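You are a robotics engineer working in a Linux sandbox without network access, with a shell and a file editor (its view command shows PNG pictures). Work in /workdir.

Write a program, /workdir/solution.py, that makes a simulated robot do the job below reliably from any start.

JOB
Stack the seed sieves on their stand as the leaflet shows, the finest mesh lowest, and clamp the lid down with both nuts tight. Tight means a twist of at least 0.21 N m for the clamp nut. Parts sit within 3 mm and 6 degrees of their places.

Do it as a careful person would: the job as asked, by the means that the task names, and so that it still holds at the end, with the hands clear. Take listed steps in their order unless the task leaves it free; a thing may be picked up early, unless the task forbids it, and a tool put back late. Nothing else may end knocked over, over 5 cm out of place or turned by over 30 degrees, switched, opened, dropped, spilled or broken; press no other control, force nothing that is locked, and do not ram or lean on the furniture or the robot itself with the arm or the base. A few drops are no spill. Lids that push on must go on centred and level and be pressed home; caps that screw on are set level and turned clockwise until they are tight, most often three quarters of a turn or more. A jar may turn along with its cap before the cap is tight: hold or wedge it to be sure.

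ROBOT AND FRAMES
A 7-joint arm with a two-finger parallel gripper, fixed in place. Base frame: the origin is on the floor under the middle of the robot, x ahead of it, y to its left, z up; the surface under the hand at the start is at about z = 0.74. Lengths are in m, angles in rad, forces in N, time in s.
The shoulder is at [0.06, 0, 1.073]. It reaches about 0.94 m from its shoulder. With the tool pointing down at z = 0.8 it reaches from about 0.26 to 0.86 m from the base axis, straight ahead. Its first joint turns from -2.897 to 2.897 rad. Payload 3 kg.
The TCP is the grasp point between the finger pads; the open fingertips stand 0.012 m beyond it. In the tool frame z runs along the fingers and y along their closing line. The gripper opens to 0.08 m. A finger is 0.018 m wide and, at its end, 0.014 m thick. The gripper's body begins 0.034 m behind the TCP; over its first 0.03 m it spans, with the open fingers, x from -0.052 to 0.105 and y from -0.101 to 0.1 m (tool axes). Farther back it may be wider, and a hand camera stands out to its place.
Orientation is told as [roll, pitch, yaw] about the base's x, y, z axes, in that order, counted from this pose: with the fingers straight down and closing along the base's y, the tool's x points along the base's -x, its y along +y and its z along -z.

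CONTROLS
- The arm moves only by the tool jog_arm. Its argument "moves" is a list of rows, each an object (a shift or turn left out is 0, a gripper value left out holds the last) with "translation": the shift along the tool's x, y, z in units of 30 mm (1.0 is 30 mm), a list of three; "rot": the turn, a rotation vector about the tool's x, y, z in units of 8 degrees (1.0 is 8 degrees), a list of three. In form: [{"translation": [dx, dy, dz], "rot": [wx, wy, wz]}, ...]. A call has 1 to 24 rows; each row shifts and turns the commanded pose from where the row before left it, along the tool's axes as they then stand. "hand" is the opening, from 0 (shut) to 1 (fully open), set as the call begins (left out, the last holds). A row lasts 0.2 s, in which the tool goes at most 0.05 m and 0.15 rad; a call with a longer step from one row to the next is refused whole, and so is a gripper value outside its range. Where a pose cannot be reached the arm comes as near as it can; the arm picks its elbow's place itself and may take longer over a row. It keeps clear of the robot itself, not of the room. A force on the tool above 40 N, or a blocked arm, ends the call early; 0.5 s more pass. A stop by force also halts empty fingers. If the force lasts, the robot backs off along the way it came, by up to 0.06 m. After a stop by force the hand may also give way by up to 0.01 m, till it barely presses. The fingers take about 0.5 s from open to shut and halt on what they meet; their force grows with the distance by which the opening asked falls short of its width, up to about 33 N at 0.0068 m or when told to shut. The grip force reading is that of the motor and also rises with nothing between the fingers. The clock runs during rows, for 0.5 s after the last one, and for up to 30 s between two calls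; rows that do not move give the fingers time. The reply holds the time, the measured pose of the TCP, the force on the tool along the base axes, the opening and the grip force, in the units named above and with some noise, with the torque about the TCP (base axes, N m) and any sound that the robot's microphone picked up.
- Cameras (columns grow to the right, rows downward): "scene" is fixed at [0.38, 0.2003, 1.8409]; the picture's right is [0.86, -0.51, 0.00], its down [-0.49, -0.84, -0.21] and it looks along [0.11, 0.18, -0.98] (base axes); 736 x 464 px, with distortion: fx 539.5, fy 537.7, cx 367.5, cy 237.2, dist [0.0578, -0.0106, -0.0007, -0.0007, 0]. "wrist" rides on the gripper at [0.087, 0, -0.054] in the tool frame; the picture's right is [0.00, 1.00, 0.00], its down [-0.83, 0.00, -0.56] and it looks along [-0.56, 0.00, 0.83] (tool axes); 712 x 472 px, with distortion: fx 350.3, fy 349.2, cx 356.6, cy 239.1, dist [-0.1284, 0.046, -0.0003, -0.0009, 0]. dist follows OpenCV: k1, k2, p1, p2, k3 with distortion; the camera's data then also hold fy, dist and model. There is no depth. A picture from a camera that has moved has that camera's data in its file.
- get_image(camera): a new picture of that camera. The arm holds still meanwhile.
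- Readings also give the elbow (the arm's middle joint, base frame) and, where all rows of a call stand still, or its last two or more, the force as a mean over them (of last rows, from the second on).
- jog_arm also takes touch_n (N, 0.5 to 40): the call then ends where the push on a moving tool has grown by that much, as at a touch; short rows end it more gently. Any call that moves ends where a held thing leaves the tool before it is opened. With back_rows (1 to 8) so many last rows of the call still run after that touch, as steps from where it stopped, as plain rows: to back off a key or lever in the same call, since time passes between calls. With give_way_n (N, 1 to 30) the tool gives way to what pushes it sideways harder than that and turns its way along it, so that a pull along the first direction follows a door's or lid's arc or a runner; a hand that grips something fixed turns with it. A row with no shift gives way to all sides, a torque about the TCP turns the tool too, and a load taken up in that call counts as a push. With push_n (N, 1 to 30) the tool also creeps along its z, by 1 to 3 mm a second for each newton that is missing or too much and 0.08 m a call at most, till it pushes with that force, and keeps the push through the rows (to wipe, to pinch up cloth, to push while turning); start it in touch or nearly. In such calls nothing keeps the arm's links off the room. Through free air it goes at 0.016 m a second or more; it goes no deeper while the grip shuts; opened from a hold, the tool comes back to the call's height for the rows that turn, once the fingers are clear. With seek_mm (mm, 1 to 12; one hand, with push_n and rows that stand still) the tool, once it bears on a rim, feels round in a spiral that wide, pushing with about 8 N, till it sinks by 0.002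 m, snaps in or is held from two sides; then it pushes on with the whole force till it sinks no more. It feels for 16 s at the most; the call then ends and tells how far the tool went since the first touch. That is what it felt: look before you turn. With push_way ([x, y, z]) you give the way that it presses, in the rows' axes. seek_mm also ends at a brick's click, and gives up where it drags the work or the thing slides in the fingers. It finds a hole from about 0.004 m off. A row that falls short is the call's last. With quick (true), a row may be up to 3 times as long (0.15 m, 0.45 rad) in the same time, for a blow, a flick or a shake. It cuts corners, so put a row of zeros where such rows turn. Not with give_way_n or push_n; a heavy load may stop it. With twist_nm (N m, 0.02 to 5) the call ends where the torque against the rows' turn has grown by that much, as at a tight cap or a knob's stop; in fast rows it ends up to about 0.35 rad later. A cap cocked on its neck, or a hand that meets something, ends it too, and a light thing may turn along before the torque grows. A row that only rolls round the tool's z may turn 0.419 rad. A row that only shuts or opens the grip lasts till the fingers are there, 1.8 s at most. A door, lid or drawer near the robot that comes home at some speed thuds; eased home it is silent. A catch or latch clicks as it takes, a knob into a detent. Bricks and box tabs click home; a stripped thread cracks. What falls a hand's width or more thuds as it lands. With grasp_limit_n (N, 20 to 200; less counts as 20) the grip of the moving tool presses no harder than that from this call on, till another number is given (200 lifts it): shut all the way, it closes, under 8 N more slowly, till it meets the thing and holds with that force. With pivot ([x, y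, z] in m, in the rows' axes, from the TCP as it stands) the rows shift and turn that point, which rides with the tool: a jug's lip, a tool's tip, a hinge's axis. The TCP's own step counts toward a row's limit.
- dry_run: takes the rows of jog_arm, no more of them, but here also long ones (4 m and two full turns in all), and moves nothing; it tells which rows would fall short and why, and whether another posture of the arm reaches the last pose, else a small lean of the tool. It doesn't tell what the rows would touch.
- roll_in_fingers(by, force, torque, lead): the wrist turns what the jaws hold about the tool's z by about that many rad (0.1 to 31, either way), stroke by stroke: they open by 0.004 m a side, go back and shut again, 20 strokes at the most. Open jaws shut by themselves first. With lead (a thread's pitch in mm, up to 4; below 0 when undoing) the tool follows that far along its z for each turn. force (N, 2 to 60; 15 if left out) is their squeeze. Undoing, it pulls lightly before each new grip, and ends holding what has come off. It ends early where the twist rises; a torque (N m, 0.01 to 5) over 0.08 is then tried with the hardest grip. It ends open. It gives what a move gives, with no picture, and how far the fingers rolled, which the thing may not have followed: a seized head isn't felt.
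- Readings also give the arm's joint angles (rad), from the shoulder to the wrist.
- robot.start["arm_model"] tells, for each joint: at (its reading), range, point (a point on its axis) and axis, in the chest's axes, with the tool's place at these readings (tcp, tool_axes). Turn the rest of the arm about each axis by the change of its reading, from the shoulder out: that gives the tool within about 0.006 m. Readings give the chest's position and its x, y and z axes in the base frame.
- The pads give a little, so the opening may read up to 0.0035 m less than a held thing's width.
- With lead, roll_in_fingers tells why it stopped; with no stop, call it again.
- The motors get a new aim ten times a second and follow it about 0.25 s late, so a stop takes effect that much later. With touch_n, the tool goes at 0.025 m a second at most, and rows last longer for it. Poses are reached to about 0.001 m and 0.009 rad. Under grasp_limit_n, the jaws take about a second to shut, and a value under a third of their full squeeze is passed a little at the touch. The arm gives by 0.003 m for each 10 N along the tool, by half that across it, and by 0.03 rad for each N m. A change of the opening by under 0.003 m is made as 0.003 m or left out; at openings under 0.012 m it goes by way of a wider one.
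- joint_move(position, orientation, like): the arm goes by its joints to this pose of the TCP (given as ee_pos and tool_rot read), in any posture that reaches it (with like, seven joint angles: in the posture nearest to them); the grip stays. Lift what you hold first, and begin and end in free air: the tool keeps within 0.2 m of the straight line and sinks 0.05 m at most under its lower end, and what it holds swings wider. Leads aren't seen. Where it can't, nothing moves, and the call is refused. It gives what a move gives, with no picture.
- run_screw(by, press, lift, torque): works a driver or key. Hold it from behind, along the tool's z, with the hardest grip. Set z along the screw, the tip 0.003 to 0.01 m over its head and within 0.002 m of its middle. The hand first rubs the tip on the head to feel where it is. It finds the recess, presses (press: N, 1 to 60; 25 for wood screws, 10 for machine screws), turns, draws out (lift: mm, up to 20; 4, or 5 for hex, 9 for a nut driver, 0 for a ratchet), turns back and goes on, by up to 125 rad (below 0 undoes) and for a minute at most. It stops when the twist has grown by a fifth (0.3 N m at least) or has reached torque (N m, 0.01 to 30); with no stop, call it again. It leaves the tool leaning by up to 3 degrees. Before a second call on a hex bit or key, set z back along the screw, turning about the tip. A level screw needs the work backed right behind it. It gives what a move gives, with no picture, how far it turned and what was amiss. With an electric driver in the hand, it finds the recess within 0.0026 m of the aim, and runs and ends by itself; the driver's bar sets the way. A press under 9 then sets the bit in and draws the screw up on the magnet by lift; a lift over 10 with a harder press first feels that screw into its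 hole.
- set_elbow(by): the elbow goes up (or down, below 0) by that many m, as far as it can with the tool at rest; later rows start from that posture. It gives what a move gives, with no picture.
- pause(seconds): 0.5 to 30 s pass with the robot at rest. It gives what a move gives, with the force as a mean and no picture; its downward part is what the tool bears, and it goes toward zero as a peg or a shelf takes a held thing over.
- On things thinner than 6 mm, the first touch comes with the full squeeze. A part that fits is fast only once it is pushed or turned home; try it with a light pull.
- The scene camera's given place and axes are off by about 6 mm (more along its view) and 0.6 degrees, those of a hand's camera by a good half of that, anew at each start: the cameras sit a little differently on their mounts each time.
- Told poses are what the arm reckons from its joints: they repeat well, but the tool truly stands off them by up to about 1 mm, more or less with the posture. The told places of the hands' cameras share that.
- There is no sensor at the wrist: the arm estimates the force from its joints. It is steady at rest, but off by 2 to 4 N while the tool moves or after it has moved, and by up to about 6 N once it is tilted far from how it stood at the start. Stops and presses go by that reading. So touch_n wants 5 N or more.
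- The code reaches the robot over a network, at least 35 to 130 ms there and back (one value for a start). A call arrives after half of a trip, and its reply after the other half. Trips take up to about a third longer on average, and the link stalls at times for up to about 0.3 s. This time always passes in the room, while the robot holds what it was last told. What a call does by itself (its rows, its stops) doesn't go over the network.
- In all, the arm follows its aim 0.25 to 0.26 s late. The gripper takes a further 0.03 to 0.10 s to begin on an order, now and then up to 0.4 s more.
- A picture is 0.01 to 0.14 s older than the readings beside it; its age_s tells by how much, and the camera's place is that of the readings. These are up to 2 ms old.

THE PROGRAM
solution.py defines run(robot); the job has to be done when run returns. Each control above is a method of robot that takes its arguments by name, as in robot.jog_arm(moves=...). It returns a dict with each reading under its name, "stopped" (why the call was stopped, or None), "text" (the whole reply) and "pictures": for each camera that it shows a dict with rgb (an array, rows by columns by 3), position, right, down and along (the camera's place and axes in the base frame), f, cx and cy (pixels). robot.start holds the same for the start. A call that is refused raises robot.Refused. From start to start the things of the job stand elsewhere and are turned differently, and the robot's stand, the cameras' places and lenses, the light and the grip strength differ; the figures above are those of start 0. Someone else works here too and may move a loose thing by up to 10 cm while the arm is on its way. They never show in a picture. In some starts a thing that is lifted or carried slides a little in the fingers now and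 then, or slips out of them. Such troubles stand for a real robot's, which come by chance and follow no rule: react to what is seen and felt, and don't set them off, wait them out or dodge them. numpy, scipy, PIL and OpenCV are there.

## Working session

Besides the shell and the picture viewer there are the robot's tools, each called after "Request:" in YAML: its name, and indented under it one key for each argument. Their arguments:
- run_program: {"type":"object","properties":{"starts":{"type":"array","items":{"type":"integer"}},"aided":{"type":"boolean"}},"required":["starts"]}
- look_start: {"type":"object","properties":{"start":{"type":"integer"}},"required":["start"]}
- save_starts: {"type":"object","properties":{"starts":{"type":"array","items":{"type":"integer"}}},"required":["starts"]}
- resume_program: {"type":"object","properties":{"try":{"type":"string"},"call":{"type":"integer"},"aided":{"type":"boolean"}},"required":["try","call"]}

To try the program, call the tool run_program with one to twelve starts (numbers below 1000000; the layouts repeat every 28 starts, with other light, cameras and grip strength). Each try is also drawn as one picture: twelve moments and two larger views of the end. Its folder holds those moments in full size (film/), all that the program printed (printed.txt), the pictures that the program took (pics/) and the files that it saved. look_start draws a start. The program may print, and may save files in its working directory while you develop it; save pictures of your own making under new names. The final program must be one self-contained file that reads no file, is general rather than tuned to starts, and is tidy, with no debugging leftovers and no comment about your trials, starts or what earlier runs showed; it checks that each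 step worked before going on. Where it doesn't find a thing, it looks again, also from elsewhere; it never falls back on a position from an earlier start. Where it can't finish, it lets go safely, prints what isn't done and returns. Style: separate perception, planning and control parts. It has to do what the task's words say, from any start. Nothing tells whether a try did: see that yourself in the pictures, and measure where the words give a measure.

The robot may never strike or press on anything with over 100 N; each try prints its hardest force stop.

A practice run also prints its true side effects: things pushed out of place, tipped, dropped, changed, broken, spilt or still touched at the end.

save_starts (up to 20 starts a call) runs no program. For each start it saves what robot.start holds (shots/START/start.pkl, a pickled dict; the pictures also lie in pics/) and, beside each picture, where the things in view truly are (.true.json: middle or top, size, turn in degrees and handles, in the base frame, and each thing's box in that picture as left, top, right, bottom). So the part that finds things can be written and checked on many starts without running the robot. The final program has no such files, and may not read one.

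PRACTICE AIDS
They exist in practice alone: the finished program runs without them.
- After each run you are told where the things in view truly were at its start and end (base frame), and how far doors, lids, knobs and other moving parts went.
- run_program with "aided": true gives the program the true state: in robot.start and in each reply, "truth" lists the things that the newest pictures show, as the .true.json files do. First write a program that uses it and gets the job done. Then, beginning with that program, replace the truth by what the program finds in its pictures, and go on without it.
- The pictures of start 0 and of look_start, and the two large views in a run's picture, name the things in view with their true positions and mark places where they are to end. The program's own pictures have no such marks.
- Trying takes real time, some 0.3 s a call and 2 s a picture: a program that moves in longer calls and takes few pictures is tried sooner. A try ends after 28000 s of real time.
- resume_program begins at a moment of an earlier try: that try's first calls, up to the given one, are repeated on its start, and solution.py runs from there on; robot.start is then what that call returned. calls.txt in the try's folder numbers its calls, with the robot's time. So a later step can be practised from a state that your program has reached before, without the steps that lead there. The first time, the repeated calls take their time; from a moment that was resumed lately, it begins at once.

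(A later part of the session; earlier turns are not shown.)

```bash
cd /workdir; cat src/e_detect.py
```

```text
def tone(rgb):
    """Colour as two log ratios, which shade leaves alone, and a log brightness."""
    logs = np.log(np.clip(rgb, 0, None) + np.float32(10))
    return np.stack([logs[..., 0] - logs[..., 1], logs[..., 1] - logs[..., 2], logs.mean(-1)], -1)


def likeness(rgb, colour):
    """From 0 to 1: how like this colour these pixels are."""
    wanted = tone(colour)
    gap = tone(rgb) - wanted
    hue_gap = length(gap[..., :2]) / (0.09 + 0.25 * length(wanted[:2]))
    return np.exp(-0.5 * (hue_gap ** 2 + (gap[..., 2] / 0.35) ** 2)).astype(np.float32)


def balance(camera, views):
    """Set the colour gains so that the table's wood has its usual colour."""
    pixels = np.vstack([view.smooth[::6, ::6].reshape(-1, 3) for view in views])
    red, yellow, level = tone(pixels).T
    wood = (red > 0) & (red < 0.3) & (yellow > 0.1) & (yellow < 0.5) & (level > np.median(level) - 0.2)
    if wood.sum() > 100:
        camera.gains = (WOOD / np.median(pixels[wood], 0)).astype(np.float32)


def looks_right(body, views, screens=()):
    """Has a round thing the colours of its kind?"""
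    kind, votes = body.kind, []
    if kind.patch is None:
        return True
    radius, z = kind.patch
    for view in views:
        own, around = (body.pose.out(circle((0, 0), r, z)[:, :3]) for r in (radius, 0.026))
        own = own[view.sees(own, [*view.hand, *screens])]
        if len(own) < 12:
            continue
        colour = np.median(view.colours(own), 0)
        if kind in SIEVES:
            nearest = min(SIEVES, key=lambda other: length((tone(other.colour) - tone(colour))[:2]))
            votes.append(nearest is kind and likeness(colour, kind.colour) > 0.03)
        elif kind is WASHER:
            votes.append(likeness(colour, kind.colour) > 0.08)
        else:
            darker = np.percentile(tone(view.colours(around))[:, 2], 60) - tone(colour)[2]
            votes.append(darker > 0.3 and likeness(colour, kind.colour) > 0.02)
    return bool(votes) and np.mean(votes) >= 0.5


def best_apart(scores, places, count, apart):
    """Indices of the best scores, no two of them at places nearer than `apart`."""
    scores, chosen = scores.copy(), []
    while len(chosen) < count and len(scores) and scores.max() > 0.1:
        chosen.append(scores.argmax())
        scores[length(places - places[chosen[-1]]) < apart] = 0
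    return chosen


def thinned(points, count):
    return points[np.linspace(0, len(points), count, endpoint=False).astype(int)]


def spot_round(kind, view, places, screens):
    """Poses at which the view may show a round thing: its colour is there, and so is its rim."""
    tint = cv2.dilate(likeness(view.smooth * view.camera.gains, kind.colour), np.ones((9, 9)))
    patch = thinned(circle((0, 0), *kind.patch), 8)[:, :3]
    places = places[sample(tint, view.project(places[:, None] + patch)).mean(1) > 0.15]
    if len(places):
        places = places[view.sees(places + UP * kind.height, screens)]
    if not len(places):
        return []
    rim = thinned(kind.solids[0].outline(kind.solids[0].top), 28)
    fine = np.array(list(product(*[(-0.00225, -0.00075, 0.00075, 0.00225)] * 2, [0])))
    normals = view.edge_pixels(places[:, None] + rim[:, :3], rim[:, 3:])[1]
    scores = np.array([view.agreement(view.project(places[:, None] + (rim[:, :3] + step)), normals).mean(1) for step in fine])
    places = places + fine[scores.argmax(0)]
    return [Pose(places[i]) for i in best_apart(scores.max(0) - 0.12, places, 10, kind.radius)]


def spot_oblong(kind, views, places, yaws, screens, count=2):
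    """Poses at which the views may show a straight-sided thing: its colour fills its outline and ends there."""
    margin = np.clip(0.06 * kind.radius, 0.005, 0.012)
    ring = np.vstack([thinned(kind.solids[0].border(grown), 28) for grown in (-margin, margin)])
    tints = [likeness(view.smooth * view.camera.gains, kind.colour) * view.inside for view in views]
    if kind is not LEAFLET:
        tops = places + UP * kind.solids[0].top
        slack = np.ones((13, 13) if kind is BAR else (80, 80))
        fills = [sample(cv2.dilate(tint, slack), view.project(tops))
                 * view.sees(tops, screens) for view, tint in zip(views, tints)]
        places = places[np.max(fills, 0) > 0.55]
    if not len(places):
        return []
    scores = []
    for yaw in yaws:
        points = (places[:, None] + upright((0, 0, 0), yaw).out(ring)).astype(np.float32)
        pixels = [view.project(points) for view in views]
        seen = sum(sample(view.inside, at) for view, at in zip(views, pixels))
        shade = sum(sample(tint, at) for tint, at in zip(tints, pixels)) / seen.clip(1, None)
        scores.append(shade[:, :28].mean(1) - shade[:, 28:].mean(1))
    best = np.argmax(scores, 0)
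    return [upright(places[i], yaws[best[i]]) for i in best_apart(np.max(scores, 0), places, count, kind.radius)]


def facing_robot(pose):
    """Of a level pose and its half turn, the one whose y points away from the robot."""
    return upright(pose.p, wrap(pose.yaw, bearing(pose.p) - np.pi / 2, np.pi))


def lying_spread(kind):
    """How far a part that lies on the table may be from a first guess at its pose."""
    lean = {NUT: 0.17, WASHER: 0.0, BAR: 0.0}.get(kind, 0.02)
    return [0.0025, 0.0025, 0.001, lean, lean, 0 if kind.patch else 0.03]


def in_hand(held, view, screens):
    """The held part with its pose in the tool frame measured anew: first how far it has slid down, then the rest."""
    slid = fit(Body(held.kind, view.tool @ held.pose), [view], [0, 0, 0.003, 0, 0, 0], screens, tries=200)
    spread = [0.002, 0.0005, 0.0015, 0.02, 0.08, 0.02 * (held.kind is BAR)]
    found = fit(slid, [view], spread, screens, frame=view.tool, tries=3000)
    return replace(found, pose=view.tool.inverse() @ found.pose)


class Scene:
    """What is known of the table: the stand with what is on it, the trays, the leaflet and the loose parts."""

    GOOD_MATCH = 0.27

    def __init__(self):
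        self.stand = self.leaflet = self.stack = None
        self.trays, self.loose = [], []

    def screens(self):
        """The tall things."""
        stack = self.stack and Body(self.stack, self.stand.pose)
        return [body for body in (self.stand, stack, self.leaflet) if body]

    def lying(self, kind):
        return [body for body in self.loose if body.kind is kind]

    def usual_place(self, kind):
        """The middle of the tray for this kind of part."""
        return self.stand.pose.out([-0.29 if kind in (*SIEVES, SIEVE_TRAY) else 0.29, 0.03, 0])

    def mount(self, kind, x, z):
        """Note that a part has been put on the stand."""
        solids = self.stack.solids if self.stack else ()
        self.stack = Kind('stack', solids + tuple(solid.moved(x, z) for solid in kind.solids))

    def on_ground(self, places, kind=None):
        """The places, each at the height at which a thing of this kind would lie there."""
        places = np.array(places, float, ndmin=2)
        places[:, 2] = TABLE_Z
        for tray in self.trays:
            local = tray.pose.into(places)[:, :2]
            places[(abs(local) < TRAY_HALF).all(1), 2] = TABLE_Z + TRAY_FLOOR
            overhang = {BAR: (0.05, 0), WASHER: (0.001, 0)}.get(kind)
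            for riser in tray.kind.solids:
                if overhang and riser.top == RISER_TOP:
                    places[(abs(local - riser.at) < riser.half + overhang).all(1), 2] = TABLE_Z + RISER_TOP
        return places

    def find_stand(self, views):
        """Search the views for the stand; tell whether it was found."""
        places = grid_round(np.r_[SHOULDER[:2], TABLE_Z], 0.85, 0.006)
        poses = spot_oblong(STAND, views, places[distance_out(places) > 0.3], np.arange(0, np.pi, 0.09), [], 3)
        poses = [facing_robot(pose) for pose in poses] + ([self.stand.pose] if self.stand else [])
        found = [fit(Body(STAND, pose), views, [0.004, 0.004, 0.002, 0, 0, 0.05],
                     [Body(self.stack, pose)] if self.stack else [], tries=4000) for pose in poses]
        best = max(found, key=lambda body: body.match, default=None)
        if best and best.match > 0.22:
            self.stand = best
        return self.stand is best and best is not None

    def refit_stand(self, views, at, screens=()):
        """Measure the stand's place anew, most exactly for its point `at`; tell whether it is still there."""
        found = fit(self.stand, views, [0.0012, 0.0012, 0.0005, 0.003, 0.003, 0.005],
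                    [*self.screens()[1:], *screens], Pose(self.stand.pose.out(at)), tries=3000)
        if found.match < 0.2:
            return False
        self.stand = replace(found, pose=upright(found.pose.out(at), found.pose.yaw) @ Pose(at).inverse())
        return True

    def find_surroundings(self, views):
        """Find the leaflet behind the stand and the two trays beside it."""
        stand = self.stand.pose.at_height(TABLE_Z)
        spread = [0.005, 0.005, 0, 0, 0, 0.025]
        places = grid_round(stand.out([0, 0.33, 0]), 0.2, 0.008)
        for pose in spot_oblong(LEAFLET, views, places, stand.yaw + np.arange(-0.45, 0.46, 0.04), [], 1):
            self.leaflet = fit(Body(LEAFLET, pose), views, spread, [self.stand])
        self.trays = []
        for kind in (SIEVE_TRAY, PARTS_TRAY):
            places = grid_round(np.r_[self.usual_place(kind)[:2], TABLE_Z], 0.18, 0.008)
            for pose in spot_oblong(kind, views, places, stand.yaw + np.arange(-0.45, 0.46, 0.04), [], 1):
                self.trays.append(fit(Body(kind, pose), views, spread, self.screens(), tries=3000))

    def find_parts(self, kinds, views):
        """Find the loose parts, the large ones first.  A kind is listed as often as it is to be found."""
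        self.loose = []
        for kind in (LID, *SIEVES[::-1], BAR, NUT, WASHER):
            if kind in kinds:
                self.loose += self.detect(kind, views, self.stand.pose.p, 0.7)[:kinds.count(kind)]

    def track_part(self, part, views):
        """Measure a loose part's pose anew; tell whether the newest view shows it there."""
        screens = self.screens() + self.trays
        found = fit(part, views, lying_spread(part.kind), screens, tries=4000)
        there = match_in(views[-1], found, screens) > self.GOOD_MATCH and looks_right(found, views[-1:], self.screens())
        if there:
            part.pose, part.match = found.pose, found.match
        return there

    def shows_in_place(self, step, views):
        """Do the views show the step's part in its place on the stand?"""
        place = step.place(self.stand)
        lean = 0.01 if step.kind is BAR else 0.03
        found = fit(Body(step.kind, place), views, [0.001, 0.001, 0.002, lean, lean, 0], self.screens())
        off = place.inverse() @ found.pose
        return (found.match > self.GOOD_MATCH and length(off.p[:2]) < 0.003 and abs(off.p[2]) < 0.004 and off.tilt < 0.09
                and (step.kind not in SIEVES or looks_right(found, views, self.screens())))

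    def detect(self, kind, views, near, radius):
        """The things of this kind that the views show lying within `radius` of a place, the clearest first."""
        places = grid_round(np.r_[near[:2], 0], radius, 0.006 if kind.patch else 0.004)
        places = self.on_ground(places[abs(distance_out(places) - 0.62) < 0.36], kind)
        screens = self.screens()
        if kind.patch:
            poses = [pose for view in views for pose in spot_round(kind, view, places, screens[1:])]
        else:
            poses = map(facing_robot, spot_oblong(kind, views, places, np.arange(0, np.pi, 0.06), screens))
        found = []
        for pose in poses:
            if any(length(pose.p - body.pose.p) < 0.003 for body in found) or not self.stands_free(Body(kind, pose), views):
                continue
            body = fit(Body(kind, pose), views, lying_spread(kind), screens, tries=4000 if kind is NUT else 1500)
            if body.match > self.GOOD_MATCH and self.stands_free(body, views):
                found.append(body)
        found.sort(key=lambda body: -body.match)
        return [body for i, body in enumerate(found)
                if all(length(body.pose.p - better.pose.p) > 1.5 * kind.solids[0].half[1] for better in found[:i])]

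    def stands_free(self, body, views):
        """Is a find in plain sight and of the right colours, so that it is no part of something else?"""
        rim = body.pose.out(body.kind.solids[0].border(0))
        shown = max(view.sees(rim, [*view.hand, *self.screens()]).mean() for view in views)
        larger = [other for other in (self.stand, *self.loose) if other.kind.radius > body.kind.radius + 0.005]
        inside = any(other.covers(body.pose.p) for other in larger)
        return shown > 0.6 and not inside and looks_right(body, views, self.screens())
```

```bash
cd /workdir; cat src/f_plan.py
```

```text
# ======================================================================================
# Planning
# ======================================================================================

UPPER_ARM, FOREARM, FOREARM_KINK = 0.3266, 0.3928, 0.2117
KNUCKLE_BACK, WRIST_ASIDE = 0.207, 0.088
ROLL_MIDDLE, ROLL_RANGE = 0.785, 2.72
FINGERTIP = 0.0128
NARROW = 0.012
HAND = Kind('hand', (Prism(-0.16, -0.034, half=(0.033, 0.110)),
                     Prism(-0.11, -0.034, half=(0.080, 0.020), at=(0.027, 0)),
                     Prism(-0.30, -0.10, 0.050)))
# From the wrist's middle: x points along the forearm to the elbow, z along the wrist's axis.
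FOREARM_SHAPE = Kind('forearm', (Prism(-0.056, 0.130, 0.052), Prism(-0.056, 0.120, half=(0.19, 0.05), at=(0.19, 0))))


@dataclass(frozen=True)
class Handling:
    """How a kind of part is taken and put in its place."""
    point: tuple      # where the TCP goes, in the part's frame
    opening: float    # of the fingers, before taking it and after letting go
    pitches: tuple    # possible turns of the tool about its closing line
    rolls: tuple      # possible turns about its x, which the part follows as the fingers shut
    facing: float     # the tool's best turn at the stand, from the stand's x
    entry: float      # how far above its place the part begins to enter


NUT_PITCHES = (0, 0.1, -0.1, 0.2, -0.2, -0.28, 0.3, 0.4, 0.5, 0.58, 0.66, 0.74)
HANDLING = {
    **dict.fromkeys(SIEVES, Handling((0, WALL_RADIUS, 0.024), 0.018, (0, 0.2, -0.2), (0, 0.08, 0.16, 0.24, 0.32, 0.4), np.pi + 0.1, 0.006)),
    LID: Handling((0, 0, 0.026), 0.040, (0, 0.15, -0.15, 0.3, 0.45), (0,), np.pi / 2 + 0.9, 0.006),
    BAR: Handling((0, 0, 0.010), 0.042, (0,), (0,), np.pi, STUD_TOP - SHOULDER_Z),
    WASHER: Handling((0, 0, 0.007), 0.036, NUT_PITCHES, (0,), np.pi / 2, STUD_TOP - SHOULDER_Z - BAR.height),
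    NUT: Handling((0, 0, 0.015), 0.040, NUT_PITCHES, (0,), np.pi / 2, 0.007),
}


@dataclass(frozen=True)
class Step:
    """A part and its place on the stand."""
    kind: Kind
    x: float
    z: float

    def __str__(self):
        return f"the {'left ' * (self.x < 0)}{'right ' * (self.x > 0)}{self.kind.name}"

    def place(self, stand):
        return stand.pose @ Pose([self.x, 0, self.z])


STEPS = (*(Step(kind, 0, BASE_TOP + i * STACK_PITCH) for i, kind in enumerate((*SIEVES, LID))),
         Step(BAR, 0, SHOULDER_Z),
         *(Step(kind, x, STUD_TOP - HANDLING[kind].entry) for kind in (WASHER, NUT) for x in (-POST_X, POST_X)))
NUT_SEAT = SHOULDER_Z + BAR.height + WASHER.height
THREAD_PITCH, NUT_FLAT = 0.00125, 0.0107
TIGHT = 0.21
# Shifts along the tool's x and y to try when a part does not enter its place.
SEARCH_PATTERN = 0.0013 * np.array([(0, 0), (1, 0), (-1, 0), (0, 1), (0, -1), (2, 0), (-2, 0),
                                    (1, 1), (-1, -1), (1, -1), (-1, 1), (0, 2), (0, -2)])


def stance(pose):
    """A tool pose as the arm sees it: bearing, distance, height, roll, and lean about the outward and left axes."""
    angle, lean = bearing(pose.p), swing(-UP, pose.R[:, 2])
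    roll = wrap(Pose(R=turn(-lean) @ pose.R @ TOOL_DOWN).yaw - angle, ROLL_MIDDLE)
    return np.array([angle, distance_out(pose.p), pose.p[2], roll, *(lean @ turn(UP * angle))[:2]])


def tool_pose(angle, distance, height, roll=0.0, lean_x=0.0, lean_y=0.0):
    """The inverse of `stance`."""
    local = Pose([distance, 0, height], turn([lean_x, lean_y, 0]) @ turn(UP * roll) @ TOOL_DOWN)
    return upright([*SHOULDER[:2], 0], angle) @ local


def posture(model, tool, joints):
    """Joint angles near the given ones that reach the tool pose with the elbow right over the line to the wrist."""
    def miss(angles):
        pose = Pose(UP * SHOULDER[2])
        for axis, point, change in zip(model['axis'], model['point'], np.insert(angles, 2, 0) - model['at']):
            pose = pose @ Pose(point, turn(np.multiply(axis, change))) @ Pose(point).inverse()
        pose = pose @ Pose(model['tcp'], np.transpose(model['tool_axes']))
        return np.r_[pose.p - tool.p, 0.2 * turn_vector(pose.R @ tool.R.T)]

    return np.insert(least_squares(miss, np.delete(joints, 2)).x, 2, 0)


def forearm_pose(tool):
    """Where the forearm is, with the elbow up."""
    fingers_way = tool.R[:, 2]
    knuckle = tool.p - KNUCKLE_BACK * fingers_way
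    left = heading(bearing(knuckle) + np.pi / 2)
    back = unit(SHOULDER - knuckle)
    for _ in range(3):
        axis = np.cross(fingers_way, back)
        axis = unit(axis * np.sign(axis @ left) + 0.1 * left)
        wrist = knuckle + WRIST_ASIDE * unit(np.cross(axis, fingers_way))
        span = length(SHOULDER - wrist)
        rise = np.arccos(np.clip((span ** 2 + FOREARM ** 2 - UPPER_ARM ** 2) / (2 * span * FOREARM), -1, 1))
        back = turn(heading(bearing(wrist) + np.pi / 2) * (rise + FOREARM_KINK)) @ (SHOULDER - wrist) / span
    across = unit(np.cross(axis, back))
    return Pose(wrist, np.column_stack([back, across, np.cross(back, across)]))


def strain(tool):
    """0 for a pose that the arm reaches with ease, 1 at the end of its reach or of its roll."""
    forearm = forearm_pose(tool)
    span = length(forearm.p - SHOULDER)
    bent_back = -tool.R[:, 2] @ np.cross(forearm.R[:, 0], forearm.R[:, 2])
    return max(0, (span - 0.700) / 0.0175, (0.26 - span) / 0.04, (bent_back - 0.2) / 0.25,
               (abs(stance(tool)[3] - ROLL_MIDDLE) - ROLL_RANGE) / 0.2 + 1)


class Room:
    """The free space over the table, for the hand with this opening and with what it holds."""

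    def __init__(self, scene, opening, held=None, but=None):
        self.scene, self.held, self.fingers = scene, held, fingers(opening)
        self.tall = np.vstack([np.zeros((1, 3))] + [body.surface for body in scene.screens()])
        self.low = np.vstack([np.zeros((1, 3))] + [body.surface for body in scene.trays + scene.loose if body is not but])
        self.low = self.low[self.low[:, 2] > TABLE_Z + TRAY_FLOOR + 0.001]

    def tall_gap(self, tool):
        """How far the arm and its load stay from the stand and the leaflet."""
        bodies = [Body(HAND, tool), Body(self.fingers, tool), Body(FOREARM_SHAPE, forearm_pose(tool))]
        return min(body.gap(self.tall) for body in bodies + self.load(tool))

    def low_gap(self, body):
        """How far a part of the hand stays from the table and from what lies on it."""
        surface = body.surface
        surface = surface[surface[:, 2] < surface[:, 2].min() + TRAY_FLOOR]
        height = (surface - self.scene.on_ground(surface))[:, 2].min()
        return height if height > 0.08 else min(height, body.gap(self.low))

    def load(self, tool):
        return [Body(self.held.kind, tool @ self.held.pose)] if self.held else []

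    def gap(self, tool):
        bodies = [Body(HAND, tool), Body(self.fingers, tool), *self.load(tool)]
        return min(self.tall_gap(tool), *(2 * self.low_gap(body) for body in bodies))


def shortfall(gap, wanted):
    """A cost that is 0 for the wanted gap and 1 at a touch, and grows fast beyond."""
    return max(0, 1 - gap / wanted) ** 3


def choose_grasp(body, scene, avoid=()):
    """The best tool pose to take a part with, and the part's pose in the shut hand; None if there is none.

    Poses like those in `avoid` have failed before and count as worse.
    """
    kind, how = body.kind, HANDLING[body.kind]
    room, shut = Room(scene, how.opening, but=body), fingers(kind.grip)
    spins = np.arange(0, 2 * np.pi, np.pi / 18) + bearing(body.pose.p) - body.pose.yaw if kind.patch else (0, np.pi)
    options = []
    for spin, pitch, roll, raised in product(spins, how.pitches, how.rolls, (0, 0.003, 0.006)):
        hold = upright(UP * raised, spin) @ Pose(how.point, turn([0, pitch, 0]) @ TOOL_DOWN)
        tool = body.pose @ hold @ Pose(R=turn([roll, 0, 0]))
        lean = np.arccos(min(1, -tool.R[2, 2]))
        twist = wrap(Pose(R=tool.R @ TOOL_DOWN).yaw - bearing(tool.p), ROLL_MIDDLE) - (how.facing - np.pi / 2)
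        cost = 0.5 * lean + abs(pitch) * (0.3 + 20 * kind.radius) + 0.03 * abs(twist) + 40 * raised
        cost += sum(0.3 for other in avoid if length(turn_vector(other.R.T @ tool.R)) < 0.3)
        options.append((cost, tool, hold))
    best_cost, best = np.inf, None
    for cost, tool, hold in sorted(options, key=lambda option: option[0]):
        if cost >= best_cost:
            break
        effort = strain(tool)
        if effort > 1:
            continue
        tall, low = room.tall_gap(tool), room.low_gap(Body(HAND, tool))
        if tall < 0.002 or low < 0:
            continue
        tips = min(room.low_gap(Body(pair, tool)) for pair in (room.fingers, shut))
        cost += 0.3 * effort ** 2 + 2 * shortfall(tall, 0.035) + shortfall(low, 0.012) + 0.6 * shortfall(tips, 0.004)
        if tips > -0.001 and cost < best_cost:
            best_cost, best = cost, (tool, hold.inverse())
    return best


def tool_at_place(place, held, yaw):
    """The tool pose that brings the held part to its place; `yaw` is the tool's turn from the place's x."""
    hold = held.pose.inverse()
    spin = yaw - (np.arctan2(hold.R[1, 1], hold.R[0, 1]) - np.pi / 2)
    if not held.kind.patch:
        spin = np.pi * round(spin / np.pi)
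    return place @ upright((0, 0, 0), spin) @ hold


def choose_placing(step, held, scene):
    """The best turn of the tool for putting the held part in its place, or None."""
    how = HANDLING[held.kind]
    room, options = Room(scene, how.opening), []
    for change in np.arange(-np.pi, np.pi, np.pi / 24) if held.kind.patch else (0, -np.pi):
        tool = tool_at_place(step.place(scene.stand), held, how.facing + change)
        gap = min(body.gap(room.tall) for body in (Body(HAND, tool), Body(FOREARM_SHAPE, forearm_pose(tool))))
        effort = max(strain(tool), strain(tool.shifted(UP * 0.06)))
        if gap > 0.004 and effort < 1:
            options.append((0.3 * abs(change) + effort + 2 * shortfall(gap, 0.02), how.facing + change))
    return min(options)[1] if options else None


def close_outlooks(near, scene):
    """Tool poses from which the camera sees the table from close by, beginning at a place and working outward."""
    room = Room(scene, 0.08)
    unseen = grid_round(np.r_[near[:2], TABLE_Z + BASE_TOP + 0.002], 0.36, 0.03)
    unseen = unseen[(abs(distance_out(unseen) - 0.62) < 0.3) & ~np.array([scene.stand.covers(point) for point in unseen])]
    unseen = unseen[np.argsort(length(unseen[:, :2] - near[:2]))]
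    stances = product(bearing(near) + np.arange(-0.6, 0.61, 0.15), (0.4, 0.5, 0.6, 0.7, 0.78), (0.89, 0.98), (-1.5, 0, 1.5, 3.0))
    tools = [tool for tool in (tool_pose(*each) for each in stances) if strain(tool) < 0.8 and room.gap(tool) > 0.03]
    sights = []
    for tool in tools:
        eye = tool @ TOLD_MOUNT
        local = eye.into(unseen)
        right, down = (local[:, :2] / local[:, 2:].clip(1e-3, None)).T
        hidden = np.any([body.hides(eye.p, unseen) for body in scene.screens()], 0)
        sights.append((abs(right) < 0.7) & (abs(down - 0.2) < 0.4) & (length(local) < 0.33) & ~hidden)
    sights = np.array(sights).reshape(len(tools), -1)
    while sights.any():
        sights = sights[:, sights.any(0)]
        best = np.argmax(sights @ (1 / (5 + np.arange(sights.shape[1]))))
        yield tools[best]
        sights = sights[:, ~sights[best]]


def stance_steps(start, end, step):
    """Tool poses from one stance to another, about `step` apart."""
    change = end - start
    shift = length([change[0] * max(start[1], end[1]), *change[1:3]])
    turning = max(abs(change[0] + change[3]), abs(change[3])) + length(change[4:])
    count = int(np.ceil(max(shift, 0.33 * turning) / step - 1e-6))
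    return [tool_pose(*(start + change * (i + 1) / count)) for i in range(count)]


def choose_route(start, goal, room):
    """A short, free way between two tool poses: legs of (stance, stance, least gap); None if there is none."""
    first, last = stance(start), stance(goal)
    least = min(0.010, room.gap(start) - 0.002, room.gap(goal) - 0.002)
    most = max(1, strain(start), strain(goal))
    top = max(first[2], last[2])
    checked = {}

    def check(a, b):
        key = (*a, *b)
        if key not in checked:
            gaps = []
            for pose in stance_steps(a, b, 0.02):
                gaps.append(room.gap(pose) if strain(pose) <= most else -1)
                if gaps[-1] < least:
                    break
            checked[key] = min(gaps), sum(shortfall(gap, 0.04) + 0.06 * (min(gaps) < NARROW) for gap in gaps)
        return checked[key]

    routes = [[first, last]]
    for height, distance in product([top] + [z for z in (0.86, 0.93, 1.0, 1.06, 1.12) if z > top + 0.01], (1, 0.75, 0.5, 0.42, 0.35)):
        above = [np.r_[end[:2], height, end[3:]] for end in (first, last)]
        inward = [np.r_[end[0], distance, height, end[3], 0, 0] if end[1] > distance else end for end in above]
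        routes.append([first, above[0], *inward, above[1], last])
        routes.append([first, *inward, last])
    routes = [[(a, b) for a, b in zip(route, route[1:]) if length(a - b) > 1e-5] for route in routes]
    costs = [sum(0.05 + 0.02 * len(stance_steps(*leg, 0.02)) for leg in legs) for legs in routes]
    best_cost, best = np.inf, None
    for i in np.argsort(costs):
        cost, legs = costs[i], []
        for a, b in routes[i]:
            if cost >= best_cost:
                break
            gap, closeness = check(a, b)
            cost += closeness if gap >= least else np.inf
            legs.append((a, b, gap))
        if cost < best_cost:
            best_cost, best = cost, legs
    return best
```

```bash
cd /workdir; cat src/g_control.py
```

```text
# ======================================================================================
# Control
# ======================================================================================

class Trouble(Exception):
    """A step did not go as planned; a fresh look and another attempt may mend it."""


class Arm:
    """Moves the tool to poses in the base frame and keeps the latest readings."""

    SQUEEZE = 30

    def __init__(self, robot):
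        self.robot, self.camera = robot, Camera()
        self.read(robot.start)
        self.aim = self.pose

    def read(self, reply):
        self.pose = Pose(reply['ee_pos'], Rotation.from_euler('xyz', reply['tool_rot']).as_matrix() @ TOOL_DOWN)
        self.width, self.squeeze = reply['width'], reply['grasp_force']
        self.joints, self.stopped = reply['joint angles'], reply['stopped']

    def look(self, held=None):
        view = View(self.robot.get_image(camera='wrist')['pictures']['wrist'], self.camera, self.width)
        if held:
            view.hand.append(Body(held.kind, view.tool @ held.pose))
        return view

    def holds(self, kind):
        return abs(self.width - kind.grip) < 0.0025

    def follow(self, poses, **options):
        """Jog through the poses, a row for each; tell whether the last one was reached."""
        for first in range(0, len(poses), 24):
            path = [self.aim, *poses[first:first + 24]]
            steps = [a.inverse() @ b for a, b in zip(path, path[1:])]
            rows = [{'translation': (step.p / 0.03).tolist(), 'rot': (np.degrees(turn_vector(step.R)) / 8).tolist()}
                    for step in steps]
            self.read(self.robot.jog_arm(moves=rows, **options))
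            self.aim = path[-1]
            if self.stopped or self.pose.apart(self.aim) > 0.008:
                self.stopped = self.stopped or 'the pose is out of reach'
                self.aim = self.aim_after_stop(path)
                return False
        return True

    def aim_after_stop(self, path):
        """After a stop the commanded pose is the measured one, or lies on the path as far along as the tool got."""
        passed = [a.towards(b, share) for a, b in zip(path, path[1:]) for share in np.linspace(0, 1, 21)]
        nearest = min(passed, key=self.pose.apart)
        return self.pose if 'measured' in self.stopped or self.pose.apart(nearest) > 0.005 else nearest

    def move(self, goal, step=0.015, **options):
        """Go straight to a nearby pose; tell whether it was reached."""
        count = 1 + int(max(length(goal.p - self.aim.p) / step, length(turn_vector(goal.R.T @ self.aim.R)) / 0.08))
        return self.follow([self.aim.towards(goal, (i + 1) / count) for i in range(count)], **options)

    def feel(self, goal):
        """Creep to a pose till something is touched; tell whether something was."""
        return not self.move(goal, step=0.002, touch_n=6)

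    def lower(self, goal, creep=0.006):
        """Go down to a pose, creeping over the last part of the way, or till something is touched."""
        if self.move(goal.shifted(UP * creep), touch_n=7):
            self.feel(goal)

    def rise(self, by):
        return self.move(self.aim.shifted(UP * by), step=0.008)

    def travel(self, goal, room):
        """Go to a pose by a free way; slowly and feeling for touches where the way is narrow."""
        if abs(self.joints[2]) > 0.6:
            self.unwind()
        legs = choose_route(self.aim, goal, room)
        if legs is None:
            raise Trouble('there is no free way for the arm')
        for start, end, gap in legs:
            options = {'touch_n': 12} if gap < NARROW else {}
            if not self.follow(stance_steps(start, end, 0.02 if room.held or gap < 0.025 else 0.04), **options):
                raise Trouble(f'the arm was stopped on its way ({self.stopped})')
            if abs(self.joints[2]) > 0.08 and room.gap(self.aim) > 0.02:
                self.settle()

    def grip(self, opening):
        self.follow([self.aim] * 4, hand=min(opening / 0.08, 1.0), grasp_limit_n=self.SQUEEZE)

    def screw(self, by):
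        """Run the nut between the fingers down; gives how far it has sunk and whether it has begun to bind."""
        reply = self.robot.roll_in_fingers(by=by, force=20, torque=TIGHT, lead=1000 * THREAD_PITCH)
        self.read(reply)
        self.aim = self.pose
        return reply['fingers rolled'] * THREAD_PITCH / (2 * np.pi), bool(self.stopped)

    def wrench(self):
        """Turn the nut on till it stands still and the fingers ride up from its flats; gives the twist that it bore.

        The wrist's own torque reading is too rough for this.  Prising the fingers apart takes their squeeze
        times the width of a flat, and friction only adds to that.
        """
        opening, twist = self.width, 0.0
        self.grip(0)
        narrowest, squeeze = self.width, self.squeeze
        for _ in range(16):
            self.follow([self.aim @ Pose(R=turn([0, 0, angle])) for angle in (0.05, 0.1)])
            if self.width < narrowest + 0.0002:
                narrowest, squeeze = min(narrowest, self.width), self.squeeze
            elif self.width > narrowest + 0.001:
                twist = squeeze * NUT_FLAT
                break
        self.grip(opening)
        return twist

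    def settle(self):
        """With the tool where it is, bring the elbow back up and make the robot's commanded pose equal the aim."""
        like = posture(self.robot.start['arm_model'], self.aim, self.joints)
        if abs(like - self.joints).max() < 1.0:
            with suppress(self.robot.Refused):
                self.swing_to(self.aim, like)

    def unwind(self):
        """High over everything, bring an elbow that has swung far out back up."""
        self.move(self.aim.at_height(1.15))
        goal = tool_pose(bearing(self.aim.p), 0.45, 1.2)
        self.swing_to(goal, posture(self.robot.start['arm_model'], goal, self.robot.start['arm_model']['at']))

    def swing_to(self, goal, like):
        orientation = Rotation.from_matrix(goal.R @ TOOL_DOWN).as_euler('xyz')
        self.read(self.robot.joint_move(position=goal.p.tolist(), orientation=orientation.tolist(), like=like.tolist()))
        self.aim = self.pose if self.stopped else goal


class Job:
    """The job's steps, each of them checked, and what to do when one fails."""

    ATTEMPTS = 8
    LOOK_HEIGHT = 1.06
    # Places to look from: bearing from the stand, distance from the shoulder, roll.
    OUTLOOKS = ((-0.2, 0.64, -1.2), (0, 0.44, 0), (0.2, 0.64, 1.5))

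    def __init__(self, robot):
        self.arm, self.scene = Arm(robot), Scene()
        self.troubles = (Trouble, robot.Refused)
        left, right = STEPS[-2:]
        self.to_do = [(self.place, step) for step in STEPS[:-1]]
        self.to_do += [(self.tighten, left), (self.place, right), (self.tighten, right), (self.tighten, left)]
        self.nut_heights, self.snug = {left: left.z, right: right.z}, set()
        self.held = None    # the part in the fingers, with its pose in the tool frame
        self.grasps = []    # the tool poses with which the present part has been tried
        self.last_seen = None

    def loose_kinds(self):
        return [step.kind for action, step in self.to_do if action == self.place]

    # ---- looking ----

    def room(self, but=None):
        return Room(self.scene, self.arm.width, self.held, but)

    def look_from(self, angle, distance, roll):
        self.arm.travel(tool_pose(angle, distance, self.LOOK_HEIGHT, roll), self.room())
        return self.arm.look(self.held)

    def look_round(self, outlooks):
        ahead = bearing(self.scene.stand.pose.p)
        return [self.look_from(ahead + angle, distance, roll) for angle, distance, roll in outlooks]

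    def survey(self):
        """Find the stand, calibrate the camera, and find everything else."""
        arm, scene = self.arm, self.scene
        views = [View(arm.robot.start['pictures']['wrist'], arm.camera, arm.width)]
        arm.move(arm.aim.at_height(1.12), step=0.03, hand=1.0)
        ahead = bearing(arm.aim.p)
        for angle in (0, -0.7, 0.7, -1.4, 1.4):
            if angle:
                views.append(self.look_from(ahead + angle, 0.42, 0))
            balance(arm.camera, views)
            if scene.find_stand(views[-1:]):
                break
        else:
            raise Trouble('the stand is nowhere to be seen')
        views = views[-1:] + self.look_round((*self.OUTLOOKS, (0, distance_out(scene.stand.pose.p), 1.5)))
        balance(arm.camera, views)
        if not calibrate(arm.camera, views) or not scene.find_stand(views[1:]):
            raise Trouble('the stand cannot be made out')
        scene.find_surroundings(views[1:])
        scene.find_parts(self.loose_kinds(), views[1:])

    def rescan(self):
        """Look over the table anew."""
        self.arm.travel(tool_pose(bearing(self.arm.aim.p), 0.5, self.LOOK_HEIGHT), self.room())
        if not self.held:
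            self.arm.grip(0.08)
        views = self.look_round(self.OUTLOOKS)
        if not self.scene.find_stand(views):
            raise Trouble('the stand cannot be made out')
        self.scene.find_parts(self.loose_kinds()[bool(self.held):], views)

    def comb(self, kind):
        """Look for a part from close by, first where it was last seen and then farther and farther from there."""
        scene = self.scene
        near = scene.usual_place(kind) if self.last_seen is None else self.last_seen
        for tool in close_outlooks(near, scene):
            with suppress(Trouble):
                self.arm.travel(tool, self.room())
                scene.loose += scene.detect(kind, [self.arm.look()], tool.p, 0.3)[:1]
            if scene.lying(kind) or self.arm.stopped:
                break
        if not scene.lying(kind):
            raise Trouble(f'no {kind.name} is to be seen')

    # ---- taking a part ----

    def plan_grasp(self, part):
        grasp = choose_grasp(part, self.scene, self.grasps)
        if grasp is None:
            raise Trouble(f'the {part.kind.name} lies where the hand cannot take it')
        return grasp

    def fetch(self, kind):
        """Take a part from the table."""
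        arm, scene, how = self.arm, self.scene, HANDLING[kind]
        if not scene.lying(kind):
            self.comb(kind)
        part, views = scene.lying(kind)[0], []
        self.last_seen = part.pose.p
        for height in (0.14, 0.05):
            tool, _ = self.plan_grasp(part)
            arm.travel(tool.shifted(UP * height), self.room(part))
            if not views:
                arm.grip(0.06)
            views.append(arm.look())
            if not scene.track_part(part, views):
                raise Trouble(f'the {kind.name} is no longer where it was')
        tool, hold = self.plan_grasp(part)
        self.grasps.append(tool)
        arm.grip(how.opening)
        arm.travel(tool.shifted(UP * 0.045), self.room(part))
        arm.lower(tool)
        if arm.pose.p[2] > tool.p[2] + 0.003:
            raise Trouble(f'the fingers met something above the {kind.name}')
        arm.grip(0)
        if not arm.holds(kind):
            raise Trouble(f'the fingers did not shut on the {kind.name}')
        scene.loose.remove(part)
        slack = (tool.p - arm.pose.p) @ arm.pose.R * (1, 0, 1)
        self.held = Body(kind, hold.shifted(slack))
        arm.rise(0.05)
        self.check_hold()

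    def check_hold(self):
        """See how the part now lies in the fingers; gives the view."""
        arm, kind = self.arm, self.held.kind
        view = arm.look()
        if not arm.holds(kind):
            raise Trouble(f'the {kind.name} has left the fingers')
        self.held = in_hand(self.held, view, self.scene.screens())
        if self.held.match < Scene.GOOD_MATCH:
            raise Trouble(f'the {kind.name} does not lie in the fingers as it should')
        view.hand.append(Body(kind, view.tool @ self.held.pose))
        return view

    def put_back(self):
        """Set the held part down where it was taken from."""
        tool = self.grasps[-1]
        self.arm.travel(tool.shifted(UP * 0.05), self.room())
        self.arm.lower(tool.shifted(UP * -0.004), creep=0.02)
        self.let_go(self.held.kind)

    def let_go(self, kind):
        self.arm.grip(max(self.arm.width + 0.006, HANDLING[kind].opening))
        self.held = None
        self.arm.rise(0.04)

    def back_off(self, kind):
        """After a failed step, lift the hand clear, with the part only if it is properly held."""
        self.arm.follow([self.arm.aim] * 2)
        if self.held:
            self.last_seen = (self.arm.pose @ self.held.pose).p
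        if self.held and self.arm.holds(kind):
            self.arm.rise(0.03)
        else:
            self.let_go(kind)

    # ---- putting a part on the stand ----

    def install(self, step):
        """Put the held part in its place and let go of it."""
        arm, scene, how = self.arm, self.scene, HANDLING[step.kind]
        yaw = choose_placing(step, self.held, scene)
        if yaw is None:
            raise Trouble(f'{step} lies too crooked in the fingers')

        def over(height):
            return tool_at_place(step.place(scene.stand), self.held, yaw).shifted(UP * height)

        def seated():
            """How high the part stays when the fingertips come to rest before it does."""
            return max(0, FINGERTIP - self.held.pose.p[2]) if step.kind is WASHER else 0

        def home():
            return arm.holds(step.kind) and arm.pose.p[2] < over(seated() + 0.003).p[2]

        away = scene.stand.pose.R[:, 1]
        hover, views = how.entry + 0.012, []
        before = {BAR: 0.05 * UP - 0.045 * away, LID: 0.03 * UP, **dict.fromkeys(SIEVES, -0.09 * away)}
        before = before.get(step.kind, 0.02 * UP - 0.05 * over(0).R[:, 0] * (1, 1, 0))
        for offset in (before, 0):
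            arm.travel(over(hover).shifted(offset), self.room())
            views.append(self.check_hold())
            if step.kind is BAR and len(views) > 1:
                break
            if not scene.refit_stand(views, (step.x, 0, step.z + how.entry)):
                raise Trouble('the stand is no longer where it was')
        for offset in SEARCH_PATTERN @ unit(over(0).R.T[:2] * (1, 1, 0)):
            arm.move(over(how.entry + 0.003).shifted(offset), step=0.004)
            arm.feel(over(seated() - 0.004).shifted(offset))
            if not home():
                self.check_hold()
            if home():
                break
        else:
            raise Trouble(f'{step} does not go home')
        self.let_go(step.kind)
        if not scene.shows_in_place(step, [arm.look()]):
            raise Trouble(f'{step} does not sit in its place')

    def inspect(self, step):
        """Look at the step's place from two sides; tell whether its part sits there."""
        views = []
        for turned in (-0.6, 0.6):
            over = self.scene.stand.pose @ upright([step.x, 0, STUD_TOP + 0.045], np.pi / 2 + turned)
            self.arm.travel(over @ Pose(R=TOOL_DOWN), self.room())
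            views.append(self.arm.look())
        return self.scene.refit_stand(views, (step.x, 0, step.z)) and self.scene.shows_in_place(step, views)

    def place(self, step, attempt):
        """One attempt at bringing a part to its place, from wherever it is now."""
        if attempt:
            self.back_off(step.kind)
            if self.held and attempt % 2 == 0:
                self.put_back()
            self.rescan()
        missing = len(self.scene.lying(step.kind)) < self.loose_kinds().count(step.kind)
        if self.held or not (self.grasps and missing and self.inspect(step)):
            if not self.held:
                self.fetch(step.kind)
            self.install(step)
        self.scene.mount(step.kind, step.x, step.z)
        self.grasps, self.last_seen = [], None

    # ---- tightening ----

    def straddle(self, step, z):
        """Bring the open fingers down round a nut that stands at this height on its stud."""
        arm, scene, how = self.arm, self.scene, HANDLING[NUT]
        hold = upright([step.x, 0, z], how.facing) @ Pose(how.point, TOOL_DOWN)
        arm.travel((scene.stand.pose @ hold).shifted(UP * 0.04), self.room())
        arm.grip(how.opening)
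        if not scene.refit_stand([arm.look()], (step.x, 0, z)):
            raise Trouble('the stand is no longer where it was')
        tool = scene.stand.pose @ hold
        arm.lower(tool)
        if arm.pose.p[2] > tool.p[2] + 0.003:
            raise Trouble(f'the fingers met something above {step}')

    def tighten(self, step, attempt):
        """One attempt at running a nut down its stud till it is tight."""
        arm = self.arm
        if attempt:
            self.back_off(NUT)
            self.rescan()
        for _ in range(8):
            self.straddle(step, max(self.nut_heights[step], NUT_SEAT + 0.001))
            if step in self.snug:
                twist = arm.wrench()
                self.snug.remove(step)
            else:
                twist, (sunk, binds) = 0.0, arm.screw(18)
                self.nut_heights[step] -= sunk
                if binds or self.nut_heights[step] < NUT_SEAT - 0.002:
                    self.snug.add(step)
            arm.rise(0.04)
            if twist >= TIGHT:
                break
        else:
            raise Trouble(f'{step} does not come tight')
        self.snug.add(step)
        if not self.scene.shows_in_place(replace(step, z=NUT_SEAT + 0.001), [arm.look()]):
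            raise Trouble(f'{step} binds above its washer')
        print(f'{str(step).capitalize()} bears a twist of more than {twist:.2f} N m.')

    # ---- the whole job ----

    def persist(self, action, step):
        """Do a step, with fresh attempts if it fails."""
        for attempt in range(self.ATTEMPTS):
            try:
                return action(step, attempt)
            except self.troubles as trouble:
                print(f'Attempt {attempt + 1} to {action.__name__} {step}: {trouble}.')
        raise Trouble(f'all attempts to {action.__name__} {step} have failed')

    def retire(self):
        """Set down what is still held and take the hand clear."""
        with suppress(*self.troubles):
            if self.to_do:
                self.back_off(self.to_do[0][1].kind)
            if self.held:
                self.put_back()
            self.arm.travel(tool_pose(bearing(self.arm.aim.p), 0.4, 1.1), self.room())

    def run(self):
        try:
            self.survey()
            while self.to_do:
                self.persist(*self.to_do[0])
                self.to_do.pop(0)
            print('The sieves are stacked and the lid is clamped down with both nuts tight.')
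        except self.troubles as trouble:
            undone = ', '.join(f'{action.__name__} {step}' for action, step in self.to_do)
            print(f'Stopping, as {trouble}.  Not done: {undone}.')
        self.retire()


def run(robot):
    Job(robot).run()
```

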